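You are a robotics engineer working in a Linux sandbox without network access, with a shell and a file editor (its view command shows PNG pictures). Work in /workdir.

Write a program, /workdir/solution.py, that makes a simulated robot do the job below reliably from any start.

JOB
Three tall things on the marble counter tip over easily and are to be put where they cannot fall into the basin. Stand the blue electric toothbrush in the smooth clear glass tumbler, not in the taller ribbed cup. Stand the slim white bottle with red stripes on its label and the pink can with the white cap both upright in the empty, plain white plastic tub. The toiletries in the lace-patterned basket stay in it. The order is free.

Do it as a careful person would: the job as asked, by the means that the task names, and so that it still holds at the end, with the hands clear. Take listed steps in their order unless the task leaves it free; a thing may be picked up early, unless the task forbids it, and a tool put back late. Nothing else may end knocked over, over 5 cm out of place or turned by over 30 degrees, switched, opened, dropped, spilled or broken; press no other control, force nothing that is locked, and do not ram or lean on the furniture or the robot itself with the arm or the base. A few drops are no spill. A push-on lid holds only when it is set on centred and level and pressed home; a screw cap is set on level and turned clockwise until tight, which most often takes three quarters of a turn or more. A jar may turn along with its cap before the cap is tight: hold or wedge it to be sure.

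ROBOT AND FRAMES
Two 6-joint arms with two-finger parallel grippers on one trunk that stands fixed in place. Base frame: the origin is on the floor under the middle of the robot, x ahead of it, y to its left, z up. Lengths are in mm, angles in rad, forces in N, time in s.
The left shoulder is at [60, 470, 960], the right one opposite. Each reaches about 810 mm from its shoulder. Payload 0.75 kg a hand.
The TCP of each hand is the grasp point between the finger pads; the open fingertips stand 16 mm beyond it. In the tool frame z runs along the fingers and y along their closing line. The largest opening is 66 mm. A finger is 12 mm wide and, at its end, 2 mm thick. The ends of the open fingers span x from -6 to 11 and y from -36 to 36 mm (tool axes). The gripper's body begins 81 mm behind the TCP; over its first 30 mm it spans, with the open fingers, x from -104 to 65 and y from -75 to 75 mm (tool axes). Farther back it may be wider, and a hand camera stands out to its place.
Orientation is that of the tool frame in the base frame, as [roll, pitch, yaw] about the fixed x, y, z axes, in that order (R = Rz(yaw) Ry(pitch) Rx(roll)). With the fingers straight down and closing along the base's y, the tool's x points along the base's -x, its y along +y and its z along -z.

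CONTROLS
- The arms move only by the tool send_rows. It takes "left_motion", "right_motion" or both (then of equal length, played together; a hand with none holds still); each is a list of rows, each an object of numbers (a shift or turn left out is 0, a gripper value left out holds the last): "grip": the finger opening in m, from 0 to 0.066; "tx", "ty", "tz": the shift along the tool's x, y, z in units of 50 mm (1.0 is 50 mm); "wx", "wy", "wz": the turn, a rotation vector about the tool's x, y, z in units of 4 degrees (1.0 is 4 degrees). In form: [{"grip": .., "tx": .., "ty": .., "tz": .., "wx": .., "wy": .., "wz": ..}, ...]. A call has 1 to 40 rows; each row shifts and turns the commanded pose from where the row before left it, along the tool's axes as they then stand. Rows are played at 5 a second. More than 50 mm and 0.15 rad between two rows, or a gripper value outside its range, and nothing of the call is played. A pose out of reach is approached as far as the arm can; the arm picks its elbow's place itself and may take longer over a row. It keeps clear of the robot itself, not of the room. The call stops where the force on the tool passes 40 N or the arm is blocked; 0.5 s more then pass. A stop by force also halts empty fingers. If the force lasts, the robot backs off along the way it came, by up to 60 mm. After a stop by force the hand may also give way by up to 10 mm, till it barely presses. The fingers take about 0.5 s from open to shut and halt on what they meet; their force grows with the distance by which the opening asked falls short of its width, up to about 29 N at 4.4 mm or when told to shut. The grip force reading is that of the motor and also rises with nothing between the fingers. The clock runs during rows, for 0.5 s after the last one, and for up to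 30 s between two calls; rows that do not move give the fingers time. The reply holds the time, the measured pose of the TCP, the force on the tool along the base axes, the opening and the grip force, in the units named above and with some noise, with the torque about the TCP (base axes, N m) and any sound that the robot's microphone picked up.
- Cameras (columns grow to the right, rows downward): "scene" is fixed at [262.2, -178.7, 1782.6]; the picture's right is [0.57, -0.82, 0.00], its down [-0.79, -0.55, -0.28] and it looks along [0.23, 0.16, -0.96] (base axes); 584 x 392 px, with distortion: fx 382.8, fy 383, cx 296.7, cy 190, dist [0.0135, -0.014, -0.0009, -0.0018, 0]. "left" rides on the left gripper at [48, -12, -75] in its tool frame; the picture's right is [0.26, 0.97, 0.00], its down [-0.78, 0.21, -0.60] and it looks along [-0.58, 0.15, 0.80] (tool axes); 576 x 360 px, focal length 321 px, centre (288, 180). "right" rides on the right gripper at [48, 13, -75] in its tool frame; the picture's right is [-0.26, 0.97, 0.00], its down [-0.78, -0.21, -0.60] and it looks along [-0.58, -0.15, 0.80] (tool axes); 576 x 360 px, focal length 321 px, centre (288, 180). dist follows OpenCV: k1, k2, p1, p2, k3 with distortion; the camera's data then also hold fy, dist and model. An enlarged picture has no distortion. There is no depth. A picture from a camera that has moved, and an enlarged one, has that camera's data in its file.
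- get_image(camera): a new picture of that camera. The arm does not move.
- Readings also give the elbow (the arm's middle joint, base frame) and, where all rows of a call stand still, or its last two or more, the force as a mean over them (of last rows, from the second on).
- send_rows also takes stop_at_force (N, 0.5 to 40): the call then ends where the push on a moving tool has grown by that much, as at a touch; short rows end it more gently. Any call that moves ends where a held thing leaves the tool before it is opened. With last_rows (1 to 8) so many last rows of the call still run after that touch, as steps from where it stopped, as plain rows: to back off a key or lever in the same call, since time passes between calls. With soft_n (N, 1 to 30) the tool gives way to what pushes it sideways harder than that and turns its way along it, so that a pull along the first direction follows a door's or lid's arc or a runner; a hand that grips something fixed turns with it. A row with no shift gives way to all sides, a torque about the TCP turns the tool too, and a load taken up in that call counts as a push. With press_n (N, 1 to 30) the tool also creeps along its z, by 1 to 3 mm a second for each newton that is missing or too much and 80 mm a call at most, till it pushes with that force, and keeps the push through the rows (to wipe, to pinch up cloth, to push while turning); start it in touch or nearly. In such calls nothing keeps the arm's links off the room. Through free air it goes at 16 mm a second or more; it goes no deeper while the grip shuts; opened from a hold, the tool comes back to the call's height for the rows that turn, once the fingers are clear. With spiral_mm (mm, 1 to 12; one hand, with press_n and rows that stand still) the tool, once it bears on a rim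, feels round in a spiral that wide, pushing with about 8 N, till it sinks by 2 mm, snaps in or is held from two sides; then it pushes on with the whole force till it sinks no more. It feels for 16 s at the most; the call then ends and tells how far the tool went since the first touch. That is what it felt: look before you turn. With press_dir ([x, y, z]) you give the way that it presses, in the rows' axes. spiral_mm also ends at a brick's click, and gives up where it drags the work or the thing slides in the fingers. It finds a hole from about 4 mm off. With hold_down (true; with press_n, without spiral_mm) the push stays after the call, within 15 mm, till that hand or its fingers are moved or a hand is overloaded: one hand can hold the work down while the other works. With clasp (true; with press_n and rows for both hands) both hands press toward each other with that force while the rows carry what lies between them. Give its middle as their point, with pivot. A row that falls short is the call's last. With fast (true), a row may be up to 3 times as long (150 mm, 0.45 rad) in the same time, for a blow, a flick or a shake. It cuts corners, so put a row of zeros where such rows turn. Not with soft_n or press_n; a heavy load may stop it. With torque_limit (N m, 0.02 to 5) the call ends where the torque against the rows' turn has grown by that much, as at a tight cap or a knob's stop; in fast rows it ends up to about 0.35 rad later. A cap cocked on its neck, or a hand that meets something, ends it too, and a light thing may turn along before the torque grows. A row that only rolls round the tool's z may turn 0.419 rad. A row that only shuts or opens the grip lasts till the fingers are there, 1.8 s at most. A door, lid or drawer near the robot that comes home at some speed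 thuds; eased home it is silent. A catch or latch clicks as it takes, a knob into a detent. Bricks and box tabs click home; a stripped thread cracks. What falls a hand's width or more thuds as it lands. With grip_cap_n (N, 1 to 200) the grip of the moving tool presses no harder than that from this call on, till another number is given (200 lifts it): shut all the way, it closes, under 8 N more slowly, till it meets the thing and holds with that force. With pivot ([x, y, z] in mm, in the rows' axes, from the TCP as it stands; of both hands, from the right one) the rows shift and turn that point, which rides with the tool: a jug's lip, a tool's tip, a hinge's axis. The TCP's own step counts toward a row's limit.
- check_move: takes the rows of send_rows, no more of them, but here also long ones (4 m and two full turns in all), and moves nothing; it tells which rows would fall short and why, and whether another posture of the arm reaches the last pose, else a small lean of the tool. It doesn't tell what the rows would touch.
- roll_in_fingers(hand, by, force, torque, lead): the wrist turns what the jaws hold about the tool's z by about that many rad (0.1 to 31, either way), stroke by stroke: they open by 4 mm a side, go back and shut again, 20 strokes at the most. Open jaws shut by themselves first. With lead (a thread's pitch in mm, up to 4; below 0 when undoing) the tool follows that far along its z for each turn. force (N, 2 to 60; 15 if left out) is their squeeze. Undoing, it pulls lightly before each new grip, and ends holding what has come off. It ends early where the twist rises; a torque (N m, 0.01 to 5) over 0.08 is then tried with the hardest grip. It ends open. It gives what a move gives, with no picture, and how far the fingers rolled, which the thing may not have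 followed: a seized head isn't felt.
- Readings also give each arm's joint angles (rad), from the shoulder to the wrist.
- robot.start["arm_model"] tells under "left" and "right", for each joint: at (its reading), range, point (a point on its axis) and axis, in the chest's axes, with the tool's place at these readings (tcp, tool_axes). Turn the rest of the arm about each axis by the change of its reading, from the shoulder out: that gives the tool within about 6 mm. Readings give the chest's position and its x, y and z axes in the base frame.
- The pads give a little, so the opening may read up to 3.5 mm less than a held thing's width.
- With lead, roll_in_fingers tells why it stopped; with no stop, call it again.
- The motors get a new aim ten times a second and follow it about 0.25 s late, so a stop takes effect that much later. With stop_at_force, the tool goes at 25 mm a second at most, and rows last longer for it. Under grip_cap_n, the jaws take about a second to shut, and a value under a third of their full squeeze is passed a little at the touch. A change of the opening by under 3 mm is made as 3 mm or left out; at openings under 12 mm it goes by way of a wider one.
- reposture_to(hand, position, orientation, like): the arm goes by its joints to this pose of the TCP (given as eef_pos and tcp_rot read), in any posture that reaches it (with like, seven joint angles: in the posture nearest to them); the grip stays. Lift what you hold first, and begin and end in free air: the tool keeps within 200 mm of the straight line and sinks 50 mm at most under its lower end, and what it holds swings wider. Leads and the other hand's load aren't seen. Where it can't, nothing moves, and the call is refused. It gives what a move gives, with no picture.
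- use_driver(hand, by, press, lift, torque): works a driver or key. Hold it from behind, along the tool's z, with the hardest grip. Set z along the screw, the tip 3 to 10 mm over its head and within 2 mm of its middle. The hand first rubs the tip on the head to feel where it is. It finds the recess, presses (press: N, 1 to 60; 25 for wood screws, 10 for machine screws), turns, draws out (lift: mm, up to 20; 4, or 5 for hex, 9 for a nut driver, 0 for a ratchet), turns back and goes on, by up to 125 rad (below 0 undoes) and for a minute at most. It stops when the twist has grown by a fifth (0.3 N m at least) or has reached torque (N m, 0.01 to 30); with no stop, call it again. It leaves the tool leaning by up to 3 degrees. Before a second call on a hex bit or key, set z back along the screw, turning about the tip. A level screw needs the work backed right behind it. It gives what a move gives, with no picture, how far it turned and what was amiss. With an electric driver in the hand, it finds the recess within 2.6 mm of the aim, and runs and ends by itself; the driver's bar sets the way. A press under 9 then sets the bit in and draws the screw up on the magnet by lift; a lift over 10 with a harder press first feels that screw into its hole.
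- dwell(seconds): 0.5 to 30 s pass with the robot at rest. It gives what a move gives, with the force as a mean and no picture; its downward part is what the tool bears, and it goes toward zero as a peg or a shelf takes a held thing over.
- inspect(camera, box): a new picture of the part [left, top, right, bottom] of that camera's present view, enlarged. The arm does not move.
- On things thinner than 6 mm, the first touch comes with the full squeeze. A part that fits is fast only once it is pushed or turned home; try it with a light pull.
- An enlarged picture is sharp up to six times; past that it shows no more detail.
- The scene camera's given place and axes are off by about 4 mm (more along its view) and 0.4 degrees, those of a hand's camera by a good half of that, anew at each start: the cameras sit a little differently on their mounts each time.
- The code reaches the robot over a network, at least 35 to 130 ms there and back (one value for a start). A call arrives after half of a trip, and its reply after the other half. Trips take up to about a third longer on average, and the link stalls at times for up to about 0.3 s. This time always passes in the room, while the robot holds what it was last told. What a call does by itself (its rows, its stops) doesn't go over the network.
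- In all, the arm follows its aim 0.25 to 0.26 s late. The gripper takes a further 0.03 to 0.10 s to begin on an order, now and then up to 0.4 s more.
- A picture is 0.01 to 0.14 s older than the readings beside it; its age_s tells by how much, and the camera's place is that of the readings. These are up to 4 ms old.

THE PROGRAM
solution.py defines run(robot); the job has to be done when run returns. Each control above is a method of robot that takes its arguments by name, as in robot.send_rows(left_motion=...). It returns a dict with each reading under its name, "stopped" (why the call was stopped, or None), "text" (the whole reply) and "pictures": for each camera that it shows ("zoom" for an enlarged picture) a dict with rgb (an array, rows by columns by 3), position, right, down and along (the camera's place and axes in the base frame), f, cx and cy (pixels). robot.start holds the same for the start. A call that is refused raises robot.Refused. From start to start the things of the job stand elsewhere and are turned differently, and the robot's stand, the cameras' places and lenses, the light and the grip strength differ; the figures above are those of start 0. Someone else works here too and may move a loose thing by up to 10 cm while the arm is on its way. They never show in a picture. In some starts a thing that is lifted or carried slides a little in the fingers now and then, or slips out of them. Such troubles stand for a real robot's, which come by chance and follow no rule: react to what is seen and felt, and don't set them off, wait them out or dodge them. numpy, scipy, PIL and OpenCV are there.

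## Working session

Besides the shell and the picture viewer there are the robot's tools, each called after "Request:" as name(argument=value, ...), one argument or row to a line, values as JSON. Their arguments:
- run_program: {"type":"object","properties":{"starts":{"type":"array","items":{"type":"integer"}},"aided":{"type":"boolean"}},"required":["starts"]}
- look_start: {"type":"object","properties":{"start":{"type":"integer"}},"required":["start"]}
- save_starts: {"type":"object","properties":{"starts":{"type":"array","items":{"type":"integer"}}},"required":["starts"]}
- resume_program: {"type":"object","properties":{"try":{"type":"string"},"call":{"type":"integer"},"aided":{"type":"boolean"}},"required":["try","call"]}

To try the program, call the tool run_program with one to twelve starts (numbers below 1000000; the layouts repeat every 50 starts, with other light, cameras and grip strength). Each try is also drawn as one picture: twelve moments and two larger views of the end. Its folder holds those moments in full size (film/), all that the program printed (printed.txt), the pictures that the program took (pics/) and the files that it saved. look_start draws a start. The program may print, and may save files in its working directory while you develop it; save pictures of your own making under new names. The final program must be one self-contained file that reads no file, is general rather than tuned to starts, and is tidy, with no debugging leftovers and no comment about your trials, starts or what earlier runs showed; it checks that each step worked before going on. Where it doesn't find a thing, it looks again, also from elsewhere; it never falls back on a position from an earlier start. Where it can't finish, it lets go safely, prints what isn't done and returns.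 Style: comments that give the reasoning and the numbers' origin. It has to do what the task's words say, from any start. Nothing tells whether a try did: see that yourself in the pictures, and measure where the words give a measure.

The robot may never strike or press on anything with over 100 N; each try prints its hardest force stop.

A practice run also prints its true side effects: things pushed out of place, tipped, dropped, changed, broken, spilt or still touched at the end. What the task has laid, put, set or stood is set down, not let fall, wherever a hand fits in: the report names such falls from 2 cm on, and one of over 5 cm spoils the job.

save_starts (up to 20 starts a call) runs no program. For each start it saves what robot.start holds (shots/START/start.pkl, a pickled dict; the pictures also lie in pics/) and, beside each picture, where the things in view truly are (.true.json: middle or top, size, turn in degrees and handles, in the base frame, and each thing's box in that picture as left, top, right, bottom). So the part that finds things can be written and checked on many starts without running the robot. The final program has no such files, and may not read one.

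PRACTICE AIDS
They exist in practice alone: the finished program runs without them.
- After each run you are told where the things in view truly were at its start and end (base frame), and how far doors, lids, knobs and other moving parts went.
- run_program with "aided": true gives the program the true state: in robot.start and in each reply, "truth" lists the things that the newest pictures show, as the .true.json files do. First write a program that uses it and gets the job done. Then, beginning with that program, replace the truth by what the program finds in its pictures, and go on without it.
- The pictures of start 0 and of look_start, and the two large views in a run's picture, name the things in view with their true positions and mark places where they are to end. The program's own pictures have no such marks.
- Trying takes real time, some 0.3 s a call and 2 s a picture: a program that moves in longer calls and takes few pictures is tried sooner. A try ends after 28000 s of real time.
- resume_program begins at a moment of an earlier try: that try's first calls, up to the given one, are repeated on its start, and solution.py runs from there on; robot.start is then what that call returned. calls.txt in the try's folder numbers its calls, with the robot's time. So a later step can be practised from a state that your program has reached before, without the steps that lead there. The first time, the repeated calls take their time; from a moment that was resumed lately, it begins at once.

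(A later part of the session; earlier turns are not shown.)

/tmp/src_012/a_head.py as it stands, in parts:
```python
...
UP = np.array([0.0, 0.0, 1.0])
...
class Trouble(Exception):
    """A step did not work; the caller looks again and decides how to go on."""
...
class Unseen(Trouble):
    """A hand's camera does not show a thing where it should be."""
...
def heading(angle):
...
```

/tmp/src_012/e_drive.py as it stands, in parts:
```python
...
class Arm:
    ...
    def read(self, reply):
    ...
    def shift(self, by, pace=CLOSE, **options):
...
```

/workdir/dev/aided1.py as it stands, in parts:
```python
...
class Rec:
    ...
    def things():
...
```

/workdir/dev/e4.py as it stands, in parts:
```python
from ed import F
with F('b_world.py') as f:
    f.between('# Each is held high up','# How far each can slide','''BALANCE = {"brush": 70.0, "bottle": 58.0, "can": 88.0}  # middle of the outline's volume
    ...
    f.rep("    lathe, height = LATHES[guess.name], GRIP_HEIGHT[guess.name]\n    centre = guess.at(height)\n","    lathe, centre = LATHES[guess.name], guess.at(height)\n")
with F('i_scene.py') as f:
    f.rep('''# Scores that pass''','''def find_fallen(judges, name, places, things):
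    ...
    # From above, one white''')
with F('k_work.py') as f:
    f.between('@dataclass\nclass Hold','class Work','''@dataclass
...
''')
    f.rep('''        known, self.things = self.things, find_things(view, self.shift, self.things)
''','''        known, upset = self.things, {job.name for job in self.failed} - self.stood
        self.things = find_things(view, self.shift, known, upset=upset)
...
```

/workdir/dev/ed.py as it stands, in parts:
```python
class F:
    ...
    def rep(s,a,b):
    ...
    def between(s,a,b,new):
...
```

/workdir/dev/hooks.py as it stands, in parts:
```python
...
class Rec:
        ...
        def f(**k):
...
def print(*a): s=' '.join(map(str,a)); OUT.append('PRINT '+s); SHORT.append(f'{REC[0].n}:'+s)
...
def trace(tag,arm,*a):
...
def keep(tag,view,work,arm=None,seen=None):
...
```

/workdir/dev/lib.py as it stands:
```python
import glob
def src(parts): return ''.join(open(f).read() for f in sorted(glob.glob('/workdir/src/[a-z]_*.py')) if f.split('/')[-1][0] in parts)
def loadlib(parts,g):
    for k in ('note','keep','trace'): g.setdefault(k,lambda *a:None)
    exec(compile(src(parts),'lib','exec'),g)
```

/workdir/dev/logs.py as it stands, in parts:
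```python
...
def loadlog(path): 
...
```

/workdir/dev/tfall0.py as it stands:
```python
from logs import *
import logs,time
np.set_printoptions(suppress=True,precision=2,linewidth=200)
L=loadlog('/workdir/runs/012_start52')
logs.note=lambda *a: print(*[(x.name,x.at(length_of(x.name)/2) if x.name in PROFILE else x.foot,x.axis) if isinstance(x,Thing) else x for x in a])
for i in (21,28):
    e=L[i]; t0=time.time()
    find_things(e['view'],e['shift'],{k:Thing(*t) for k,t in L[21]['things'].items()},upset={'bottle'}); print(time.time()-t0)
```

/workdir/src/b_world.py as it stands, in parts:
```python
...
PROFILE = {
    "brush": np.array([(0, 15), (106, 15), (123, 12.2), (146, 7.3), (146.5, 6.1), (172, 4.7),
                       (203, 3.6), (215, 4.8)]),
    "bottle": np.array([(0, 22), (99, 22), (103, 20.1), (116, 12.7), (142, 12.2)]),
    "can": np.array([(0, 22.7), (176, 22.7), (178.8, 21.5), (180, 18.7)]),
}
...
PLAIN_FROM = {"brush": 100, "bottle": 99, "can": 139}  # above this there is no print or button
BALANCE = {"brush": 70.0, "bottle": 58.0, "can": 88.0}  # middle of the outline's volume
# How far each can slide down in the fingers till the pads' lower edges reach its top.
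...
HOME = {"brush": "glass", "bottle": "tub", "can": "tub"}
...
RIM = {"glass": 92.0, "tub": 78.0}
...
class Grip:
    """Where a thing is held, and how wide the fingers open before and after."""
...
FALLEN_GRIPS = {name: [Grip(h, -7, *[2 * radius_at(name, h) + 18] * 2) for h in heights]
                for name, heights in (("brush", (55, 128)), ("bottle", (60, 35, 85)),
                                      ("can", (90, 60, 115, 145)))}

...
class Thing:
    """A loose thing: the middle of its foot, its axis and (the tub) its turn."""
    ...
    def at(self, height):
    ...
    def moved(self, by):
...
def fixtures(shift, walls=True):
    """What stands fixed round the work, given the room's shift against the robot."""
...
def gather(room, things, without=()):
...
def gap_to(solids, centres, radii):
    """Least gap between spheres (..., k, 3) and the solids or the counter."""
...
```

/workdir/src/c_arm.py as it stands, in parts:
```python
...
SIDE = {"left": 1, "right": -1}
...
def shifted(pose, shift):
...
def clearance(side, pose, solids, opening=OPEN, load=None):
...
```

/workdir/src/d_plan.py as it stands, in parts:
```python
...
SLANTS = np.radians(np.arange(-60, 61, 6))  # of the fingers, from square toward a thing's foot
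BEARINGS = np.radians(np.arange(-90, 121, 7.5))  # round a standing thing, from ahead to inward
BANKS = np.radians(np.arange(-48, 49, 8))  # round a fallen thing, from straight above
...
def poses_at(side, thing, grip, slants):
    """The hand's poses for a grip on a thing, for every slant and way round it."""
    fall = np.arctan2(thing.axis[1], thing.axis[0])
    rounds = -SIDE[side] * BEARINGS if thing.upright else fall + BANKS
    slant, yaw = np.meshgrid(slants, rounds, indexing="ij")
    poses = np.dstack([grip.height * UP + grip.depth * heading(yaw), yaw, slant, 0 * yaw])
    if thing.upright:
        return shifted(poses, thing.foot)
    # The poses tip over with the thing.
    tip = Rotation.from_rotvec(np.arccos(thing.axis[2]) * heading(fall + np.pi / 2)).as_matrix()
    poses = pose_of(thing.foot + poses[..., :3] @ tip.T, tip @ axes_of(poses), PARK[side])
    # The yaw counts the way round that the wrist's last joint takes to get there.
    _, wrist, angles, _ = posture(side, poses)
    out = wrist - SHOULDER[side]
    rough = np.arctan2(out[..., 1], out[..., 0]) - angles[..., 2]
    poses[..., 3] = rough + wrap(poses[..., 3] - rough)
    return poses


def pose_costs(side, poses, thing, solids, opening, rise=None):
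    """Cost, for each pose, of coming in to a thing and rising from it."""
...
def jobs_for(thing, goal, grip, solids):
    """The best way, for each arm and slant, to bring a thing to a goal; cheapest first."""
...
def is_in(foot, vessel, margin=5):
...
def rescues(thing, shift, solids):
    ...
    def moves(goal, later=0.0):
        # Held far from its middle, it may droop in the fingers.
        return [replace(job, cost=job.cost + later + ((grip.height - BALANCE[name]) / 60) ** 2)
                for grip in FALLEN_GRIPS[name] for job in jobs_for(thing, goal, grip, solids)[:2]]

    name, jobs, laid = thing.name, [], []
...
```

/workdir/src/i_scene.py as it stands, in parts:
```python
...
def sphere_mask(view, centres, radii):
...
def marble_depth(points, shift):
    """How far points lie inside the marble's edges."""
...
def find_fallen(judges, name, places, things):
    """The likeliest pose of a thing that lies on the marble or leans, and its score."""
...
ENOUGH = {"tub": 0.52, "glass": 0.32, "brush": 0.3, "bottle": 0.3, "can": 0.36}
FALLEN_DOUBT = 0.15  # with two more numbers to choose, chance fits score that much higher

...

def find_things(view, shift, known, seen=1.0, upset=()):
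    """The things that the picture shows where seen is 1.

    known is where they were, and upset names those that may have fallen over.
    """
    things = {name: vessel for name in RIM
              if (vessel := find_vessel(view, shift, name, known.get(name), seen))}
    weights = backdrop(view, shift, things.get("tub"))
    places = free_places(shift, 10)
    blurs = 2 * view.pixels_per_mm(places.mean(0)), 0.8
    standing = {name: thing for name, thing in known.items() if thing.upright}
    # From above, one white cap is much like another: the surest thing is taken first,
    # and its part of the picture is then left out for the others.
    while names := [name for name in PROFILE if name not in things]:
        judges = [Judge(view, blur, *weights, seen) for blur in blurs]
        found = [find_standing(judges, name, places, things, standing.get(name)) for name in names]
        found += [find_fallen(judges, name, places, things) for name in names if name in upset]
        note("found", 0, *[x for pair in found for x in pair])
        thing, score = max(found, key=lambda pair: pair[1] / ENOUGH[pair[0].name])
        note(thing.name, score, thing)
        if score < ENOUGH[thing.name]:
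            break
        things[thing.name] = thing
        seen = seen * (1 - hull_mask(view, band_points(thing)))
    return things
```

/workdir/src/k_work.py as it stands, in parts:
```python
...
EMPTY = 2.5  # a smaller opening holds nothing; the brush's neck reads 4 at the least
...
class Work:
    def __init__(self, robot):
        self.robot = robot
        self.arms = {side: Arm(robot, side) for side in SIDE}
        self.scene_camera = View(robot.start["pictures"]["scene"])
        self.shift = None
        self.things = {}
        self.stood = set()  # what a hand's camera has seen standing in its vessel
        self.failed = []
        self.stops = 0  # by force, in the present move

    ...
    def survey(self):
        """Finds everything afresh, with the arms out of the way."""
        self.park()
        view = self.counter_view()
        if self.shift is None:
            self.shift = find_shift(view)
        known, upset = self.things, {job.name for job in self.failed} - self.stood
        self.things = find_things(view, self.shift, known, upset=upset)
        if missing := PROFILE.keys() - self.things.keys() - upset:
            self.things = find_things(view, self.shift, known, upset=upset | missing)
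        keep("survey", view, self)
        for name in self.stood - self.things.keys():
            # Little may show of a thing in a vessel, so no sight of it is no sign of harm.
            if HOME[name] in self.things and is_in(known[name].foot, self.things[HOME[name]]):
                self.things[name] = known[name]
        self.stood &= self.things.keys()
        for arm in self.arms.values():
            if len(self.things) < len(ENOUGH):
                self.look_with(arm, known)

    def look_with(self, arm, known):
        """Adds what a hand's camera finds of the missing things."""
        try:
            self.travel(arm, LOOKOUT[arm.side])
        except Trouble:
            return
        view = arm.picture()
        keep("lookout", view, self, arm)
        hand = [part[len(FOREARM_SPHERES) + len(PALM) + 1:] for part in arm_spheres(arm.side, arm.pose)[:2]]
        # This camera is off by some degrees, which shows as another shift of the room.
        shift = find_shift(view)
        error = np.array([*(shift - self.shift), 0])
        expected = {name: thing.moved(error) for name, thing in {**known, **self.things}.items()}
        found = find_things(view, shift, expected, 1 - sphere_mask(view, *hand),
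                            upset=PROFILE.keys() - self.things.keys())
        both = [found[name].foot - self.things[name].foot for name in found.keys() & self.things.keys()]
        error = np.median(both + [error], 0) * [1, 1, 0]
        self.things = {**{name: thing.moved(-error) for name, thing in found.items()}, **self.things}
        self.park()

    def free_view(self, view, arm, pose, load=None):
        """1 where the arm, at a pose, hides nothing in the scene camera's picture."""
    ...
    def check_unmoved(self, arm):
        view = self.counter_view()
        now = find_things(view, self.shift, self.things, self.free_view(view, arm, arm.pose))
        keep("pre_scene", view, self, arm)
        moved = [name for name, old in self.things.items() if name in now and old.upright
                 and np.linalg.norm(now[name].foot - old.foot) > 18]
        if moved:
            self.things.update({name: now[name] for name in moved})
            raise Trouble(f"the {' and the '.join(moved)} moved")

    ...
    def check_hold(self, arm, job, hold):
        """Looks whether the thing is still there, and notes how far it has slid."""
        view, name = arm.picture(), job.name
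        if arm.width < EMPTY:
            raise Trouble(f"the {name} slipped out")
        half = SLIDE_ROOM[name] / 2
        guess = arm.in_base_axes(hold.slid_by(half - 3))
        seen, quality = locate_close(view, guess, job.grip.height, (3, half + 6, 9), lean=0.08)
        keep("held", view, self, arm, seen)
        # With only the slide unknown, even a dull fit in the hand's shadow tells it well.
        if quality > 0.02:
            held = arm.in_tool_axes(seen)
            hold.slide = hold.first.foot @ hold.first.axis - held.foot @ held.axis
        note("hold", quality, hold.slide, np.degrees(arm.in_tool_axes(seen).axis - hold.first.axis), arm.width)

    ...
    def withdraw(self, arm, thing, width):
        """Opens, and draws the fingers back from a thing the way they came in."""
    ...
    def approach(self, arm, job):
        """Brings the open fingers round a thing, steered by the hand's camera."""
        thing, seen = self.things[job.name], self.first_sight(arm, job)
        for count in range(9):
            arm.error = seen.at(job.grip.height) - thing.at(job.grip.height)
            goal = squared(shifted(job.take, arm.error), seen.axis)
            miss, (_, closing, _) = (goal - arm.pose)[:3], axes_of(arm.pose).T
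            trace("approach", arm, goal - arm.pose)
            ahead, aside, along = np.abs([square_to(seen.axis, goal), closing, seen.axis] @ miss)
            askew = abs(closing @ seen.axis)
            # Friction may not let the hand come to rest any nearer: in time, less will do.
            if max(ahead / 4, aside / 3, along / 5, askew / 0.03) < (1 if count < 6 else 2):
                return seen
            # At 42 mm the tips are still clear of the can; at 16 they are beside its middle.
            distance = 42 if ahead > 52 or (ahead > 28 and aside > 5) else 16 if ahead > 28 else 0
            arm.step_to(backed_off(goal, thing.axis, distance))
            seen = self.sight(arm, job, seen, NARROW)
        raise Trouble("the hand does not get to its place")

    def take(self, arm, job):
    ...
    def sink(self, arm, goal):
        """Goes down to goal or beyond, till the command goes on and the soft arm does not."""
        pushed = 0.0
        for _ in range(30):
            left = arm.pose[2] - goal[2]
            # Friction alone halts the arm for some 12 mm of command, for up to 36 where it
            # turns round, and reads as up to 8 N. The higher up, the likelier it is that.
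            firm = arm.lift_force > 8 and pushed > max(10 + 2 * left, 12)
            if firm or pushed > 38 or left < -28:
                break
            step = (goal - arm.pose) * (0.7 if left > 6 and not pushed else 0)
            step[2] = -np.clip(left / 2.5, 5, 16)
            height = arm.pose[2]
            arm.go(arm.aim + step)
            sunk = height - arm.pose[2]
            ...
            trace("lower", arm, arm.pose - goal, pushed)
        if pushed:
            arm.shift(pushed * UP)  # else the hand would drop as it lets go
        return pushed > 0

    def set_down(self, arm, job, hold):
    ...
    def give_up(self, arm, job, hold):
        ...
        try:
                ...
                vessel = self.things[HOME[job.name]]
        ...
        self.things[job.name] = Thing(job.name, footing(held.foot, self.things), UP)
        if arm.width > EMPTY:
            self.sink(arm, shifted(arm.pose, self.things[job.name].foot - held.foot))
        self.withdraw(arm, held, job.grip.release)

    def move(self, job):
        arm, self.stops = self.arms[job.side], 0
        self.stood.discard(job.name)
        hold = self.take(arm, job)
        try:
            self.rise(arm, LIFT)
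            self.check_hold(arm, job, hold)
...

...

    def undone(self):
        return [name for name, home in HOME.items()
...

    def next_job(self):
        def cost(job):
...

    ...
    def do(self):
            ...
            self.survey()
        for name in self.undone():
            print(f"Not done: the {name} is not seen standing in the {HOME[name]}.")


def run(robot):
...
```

```bash
cd /workdir/dev && cat > tdrift.py <<'EOF'
import glob,re,numpy as np
D=[]
for p in sorted(glob.glob('/workdir/runs/01[1234]_*/trace.txt')):
    if '014_start12' in p or '014_start2/' in p: continue
    c=None
    for l in open(p):
        w=l.split()
        if not w: continue
        if w[0]=='JOB': c=None; m=0; first=True; name=w[1]
        elif w[0]=='sight' and first is not None:
            d=np.array(re.findall(r'\[([^\]]*)\]',l)[2].split(),float)
            if first: first=False; c=np.zeros(3); e0=d
            else: c=c+d; m=max(m,np.linalg.norm(c))
        elif len(w)>2 and w[2]=='shut': D.append((round(m,1),round(np.linalg.norm(e0+c),1),name,p.split('/')[-2])); first=None
print(len(D),sorted(D)[-8:]); print(sorted(D,key=lambda d:d[1])[-6:])
EOF
python tdrift.py; cat > t8.py <<'EOF'
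from logs import *
np.set_printoptions(suppress=True,precision=1,linewidth=220)
e=loadlog('/workdir/runs/014_start0')[-1]; th={k:Thing(*t) for k,t in e['things'].items()}; sh=e['shift']
sol=gather(fixtures(sh),th,['can']); can=th['can']
for g in FALLEN_GRIPS['can']+[Grip(30,-7,63,63)]:
  for side in SIDE:
    P=poses_at(side,can,g,SLANTS); c=pose_costs(side,P,can,sol,g.opening); i=np.unravel_index(c.argmin(),c.shape)
    print(g.height,side,c.min(),np.degrees([SLANTS[i[0]],BANKS[i[1]]]),[round(float(clearance(side,P[i],s[None],g.opening)[0])) for s in sol])
EOF
python t8.py; python show.py 014_start0 35
```

```text
141 [(np.float64(9.3), np.float64(30.7), 'can', '013_start59'), (np.float64(10.5), np.float64(6.4), 'brush', '014_start1'), (np.float64(10.6), np.float64(13.8), 'brush', '014_start1'), (np.float64(10.6), np.float64(27.9), 'brush', '014_start7'), (np.float64(12.3), np.float64(23.2), 'brush', '013_start59'), (np.float64(12.6), np.float64(32.0), 'brush', '012_start57'), (np.float64(17.5), np.float64(8.9), 'bottle', '014_start7'), (np.float64(27.8), np.float64(42.6), 'brush', '012_start19')]
[(np.float64(10.6), np.float64(27.9), 'brush', '014_start7'), (np.float64(6.8), np.float64(28.3), 'can', '011_start27'), (np.float64(9.3), np.float64(30.7), 'can', '013_start59'), (np.float64(12.6), np.float64(32.0), 'brush', '012_start57'), (np.float64(6.1), np.float64(34.5), 'bottle', '012_start35'), (np.float64(27.8), np.float64(42.6), 'brush', '012_start19')]
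90 left inf [-60. -48.] [-10, -10, -10, -49, -17, -31, -10, -10, -10, -10, -10, -10, -10, -10, -10, -10, -10, -10, -10, -10]
90 right 5.70524029340687 [30.  0.] [19, 19, 19, 19, 19, 19, 19, 19, 19, 19, 19, 19, -5, -14, -9, -1, 6, -6, 1, 7]
60 left inf [-60. -48.] [-12, -17, -12, -64, -43, -50, -12, -12, -12, -12, -12, -12, -12, -12, -12, -12, -12, -12, -12, -12]
60 right 5.196130682328806 [36.  0.] [19, 19, 19, 19, 19, 19, 19, 19, 19, 19, 19, 19, -6, -10, -1, 7, 14, 2, -2, 7]
115 left inf [-60. -48.] [-9, -9, -9, -34, -9, -9, -9, -9, -9, -9, -9, -9, -9, -9, -9, -9, -9, -9, -9, -9]
115 right 5.778539536313215 [36.  0.] [21, 21, 21, 21, 21, 21, 21, 21, 21, 21, 21, 21, -7, -11, -5, 1, 8, -4, 15, 21]
145 left inf [-60. -48.] [-8, -8, -8, -9, -8, -8, -8, -8, -8, -8, -8, -8, -8, -8, -8, -8, -8, -8, -8, -8]
145 right 5.294528044874775 [30.  0.] [22, 22, 22, 22, 22, 22, 22, 22, 22, 22, 22, 22, -6, -11, 8, 13, 20, 8, 22, 22]
30 left inf [-60. -48.] [-13, -27, -13, -80, -55, -49, -13, -13, -13, -13, -13, -13, -13, -13, -13, -13, -13, -13, -13, -13]
30 right 4.5160137671974585 [42.  0.] [18, 18, 18, 18, 18, 18, 18, 18, 18, 18, 18, 18, -2, -8, 16, 18, 18, 18, 2, 11]
```

View /tmp/show.png

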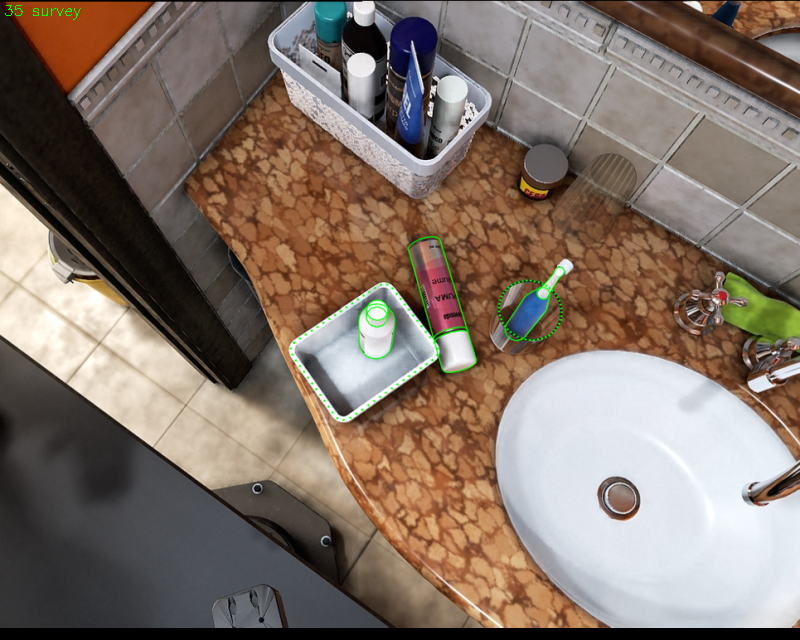

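```bash
cd /workdir/dev && cp -r ../src /tmp/src_014 && cat > e5.py <<'EOF'
from ed import F
with F('b_world.py') as f:
    f.rep('{"brush": 70.0, "bottle": 58.0, "can": 88.0}','{"brush": 71.0, "bottle": 60.0, "can": 90.0}')
    f.rep('''(("brush", (55, 128)), ("bottle", (60, 35, 85)),
                                      ("can", (90, 60, 115, 145)))}''','''(("brush", (55, 128)), ("bottle", (60, 35, 85, 127)),
                                      ("can", (90, 60, 30, 115, 145)))}''')
with F('d_plan.py') as f:
    f.rep('rounds = -SIDE[side] * BEARINGS if thing.upright else fall + BANKS','rounds = -SIDE[side] * BEARINGS if thing.axis[2] > 0.6 else fall + BANKS')
    f.rep('''        # Held far from its middle, it may droop in the fingers.
        return [replace(job, cost=job.cost + later + ((grip.height - BALANCE[name]) / 60) ** 2)
                for grip in FALLEN_GRIPS[name] for job in jobs_for(thing, goal, grip, solids)[:2]]
''','''        jobs = [job for grip in FALLEN_GRIPS[name] for job in jobs_for(thing, goal, grip, solids)[:2]]
        # Held level and far from its middle, it may droop in the fingers.
        levers = [(job.grip.height - BALANCE[name]) * np.hypot(*thing.axis[:2]) for job in jobs]
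        return [replace(job, cost=job.cost + later + (lever / 60) ** 2)
                for job, lever in zip(jobs, levers)]
''')
with F('i_scene.py') as f:
    f.rep('''FALLEN_DOUBT = 0.15  # with two more numbers to choose, chance fits score that much higher''',
          '''FALLEN_DOUBT = 0.25  # with two more numbers to choose, chance fits score that much higher
SURELY_STANDING = 0.55  # a fallen thing scores up to 0.45 as a standing one''')
    f.between('def find_things(','\n\n\n' if False else '    things = {name: vessel','''def find_things(view, shift, known, seen=1.0, fallen=True, doubt=0.0):
    """The things that the picture shows where seen is 1; known is where they were.

    A tall thing has to pass by doubt more than usual, and is sought lying too if fallen.
    """
''')
    f.rep('''        found += [find_fallen(judges, name, places, things) for name in names if name in upset]
''','''        sure = [pair for pair in found if pair[1] > SURELY_STANDING]
        if fallen and not sure:
            found += [find_fallen(judges, name, places, things) for name in names]
''')
    f.rep('max(found, key=lambda pair: pair[1] / ENOUGH[pair[0].name])','max(sure or found, key=lambda pair: pair[1] / ENOUGH[pair[0].name])')
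    f.rep('if score < ENOUGH[thing.name]:','if score < ENOUGH[thing.name] + doubt:')
with F('k_work.py') as f:
    f.rep('''        self.failed = []
''','''        self.slipped = set()  # what has fallen from the fingers and not been taken up since
        self.failed = []
''')
    f.between('        known, upset = self.things','        keep("survey"','''        known, self.things = self.things, find_things(view, self.shift, self.things)
''')
    f.rep('''        found = find_things(view, shift, expected, 1 - sphere_mask(view, *hand),
                            upset=PROFILE.keys() - self.things.keys())
''','''        # With the fingers across it, its picture also lends itself more to chance fits.
        found = find_things(view, shift, expected, 1 - sphere_mask(view, *hand), doubt=0.08)
''')
    f.rep('''        now = find_things(view, self.shift, self.things, self.free_view(view, arm, arm.pose))
''','''        seen = self.free_view(view, arm, arm.pose)
        now = find_things(view, self.shift, self.things, seen, fallen=False)
''')
    f.rep('''        if arm.width < EMPTY:
            raise Trouble(f"the {name} slipped out")
''','''        if arm.width < EMPTY:
            raise Trouble(f"the {name} slipped out")
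''')
    f.rep('''            arm.error = seen.at(job.grip.height) - thing.at(job.grip.height)
''','''            error = seen.at(job.grip.height) - thing.at(job.grip.height)
            if np.linalg.norm(error) > 50:  # no arm is that far off: the fit is on the wall
                raise Unseen(f"the {job.name} is not before the fingers")
            arm.error = error
''')
    f.rep('''            # Friction alone halts the arm for some 12 mm of command, for up to 36 where it
            # turns round, and reads as up to 8 N. The higher up, the likelier it is that.
            firm = arm.lift_force > 8 and pushed > max(10 + 2 * left, 12)
            if firm or pushed > 38 or left < -28:
''','''            # Friction alone halts the arm for some 12 mm of command, for up to 36 where it
            # turns round, and reads as up to 9 N. The higher up, the likelier it is that.
            # From some 23 N on, the fingers would slide down the thing.
            firm = arm.lift_force > (8 if pushed > max(10 + 2 * left, 12) else 14)
            if firm or pushed > 38 or left < -28:
''')
    f.rep('''        if pushed:
            arm.shift(pushed * UP)  # else the hand would drop as it lets go
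        return pushed > 0
''','''        if firm or pushed:
            arm.shift(max(pushed, 12 * firm) * UP)  # else the hand would drop as it lets go
        return firm or pushed > 0
''')
    f.rep('''        if arm.width > EMPTY:
            self.sink(arm, shifted(arm.pose, self.things[job.name].foot - held.foot))
        self.withdraw(arm, held, job.grip.release)
''','''        try:
            if arm.width > EMPTY:
                self.sink(arm, shifted(arm.pose, self.things[job.name].foot - held.foot))
            else:
                self.slipped.add(job.name)
        finally:
            self.withdraw(arm, held, job.grip.release)
''')
    f.rep('''        hold = self.take(arm, job)
        try:
''','''        self.slipped.discard(job.name)
        hold = self.take(arm, job)
        try:
''')
    f.between('    def undone(self):','    def next_job','''    def at_home(self, name):
        """Whether a thing stands in its vessel. The brush may lean on the tumbler's rim."""
        thing, vessel = self.things.get(name), self.things.get(HOME[name])
        return bool(thing and vessel and is_in(thing.foot, vessel)
                    and (thing.upright or name == "brush" and thing.axis[2] > 0.8))

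    def undone(self):
        """What has fallen into its vessel may sit badly there: it is set down anew."""
        return [name for name in HOME if not self.at_home(name) or name in self.slipped]

''')
    f.rep('''        for name in self.undone():
            print(f"Not done: the {name} is not seen standing in the {HOME[name]}.")
''','''        for name in self.undone():
            fault = "was not set down" if self.at_home(name) else "is not seen standing"
            print(f"Not done: the {name} {fault} in the {HOME[name]}.")
''')
EOF
python e5.py && cat > pert.py <<'EOF'


# ---- practice only: wrong beliefs, as if something had been moved or missed ----
ST={}
_survey=Work.survey; _find=find_things; _unmoved=Work.check_unmoved
def _p_survey(self):
    if 'rng' not in ST:
        ST['rng']=rng=np.random.default_rng(int(abs(self.scene_camera.position[2]*10))); ST['n']=0
        ST['mode']=MODE or str(rng.choice(['thing','vessel','hide'])); ST['at']=int(rng.integers(0,3)) if ST['mode']!='hide' else 0
        if ST['mode']=='hide':
            ST['hide']=str(rng.choice(['bottle','bottle','brush','can','glass','tub'])); print('HIDE',ST['hide'])
    _survey(self); rng=ST['rng']
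    if ST['n']==ST['at'] and ST['mode']!='hide':
        job=self.next_job(); name=job.name if ST['mode']=='thing' else HOME[job.name]; old=dict(self.things)
        for _ in range(200):
            d=rng.uniform(35,100)*heading(rng.uniform(0,7)); t=old[name].moved(d)
            group=[name]+[k for k in HOME if name in RIM and is_in(old[k].foot,old[name])]
            r={'tub':85,'glass':48}.get(name,32)
            if gap_to(gather(fixtures(self.shift),old,group),t.at([r+1]),0)<r or marble_depth(t.foot,self.shift)<r*.7: continue
            self.things={**old,**{k:old[k].moved(d) for k in group}}
            j=self.next_job()
            if j and j.name==job.name: print('WRONG',name,d.round()); ST['skip']=ST['mode']=='vessel'; break
        else: self.things=old
    ST['n']+=1
def find_things(view,shift,known,*a,**k):
    th=_find(view,shift,known,*a,**k)
    if ST.get('hide') and ST['n']==0 and not a: th.pop(ST['hide'],None)
    return th
def _p_unmoved(self,arm):
    if not ST.pop('skip',False): _unmoved(self,arm)
Work.survey=_p_survey; Work.check_unmoved=_p_unmoved
MODE=None
EOF
cd .. && python dev/build.py dev pert.py && cd dev && python - <<'EOF'
import re
s=open('tfall0.py').read().replace(",upset={'bottle'}",""); open('tfall0.py','w').write(s)
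EOF
python tfall0.py | cut -c1-150 | grep -v found
```

```text
1904 lines
glass 0.8090146732330322 ('glass', array([ 596.02, -182.22,  895.  ]), array([0., 0., 1.])) False
tub 0.9799505114555359 ('tub', array([443.84, -29.63, 895.  ]), array([0., 0., 1.])) False
brush 1.0156779121865889 ('brush', array([ 599.72, -183.63, 1014.5 ]), array([0., 0., 1.]))
can 0.8509508074731512 ('can', array([615.03,  91.69, 985.  ]), array([0., 0., 1.]))
bottle 0.6628680793786337 ('bottle', array([519.93, 151.9 , 966.  ]), array([0., 0., 1.]))
8.098437786102295
glass 0.8099343729019165 ('glass', array([ 596.06, -182.17,  895.  ]), array([0., 0., 1.])) False
tub 0.9198629498481751 ('tub', array([443.81, -29.59, 895.  ]), array([0., 0., 1.])) False
brush 1.0197697089288 ('brush', array([ 599.69, -183.63, 1014.5 ]), array([0., 0., 1.]))
can 0.8581718981659162 ('can', array([615.12,  91.  , 985.  ]), array([0., 0., 1.]))
bottle 0.4800992311344444 ('bottle', array([524.31,  52.19, 917.1 ]), array([ 0.67, -0.74,  0.  ]))
15.6181161403656
```

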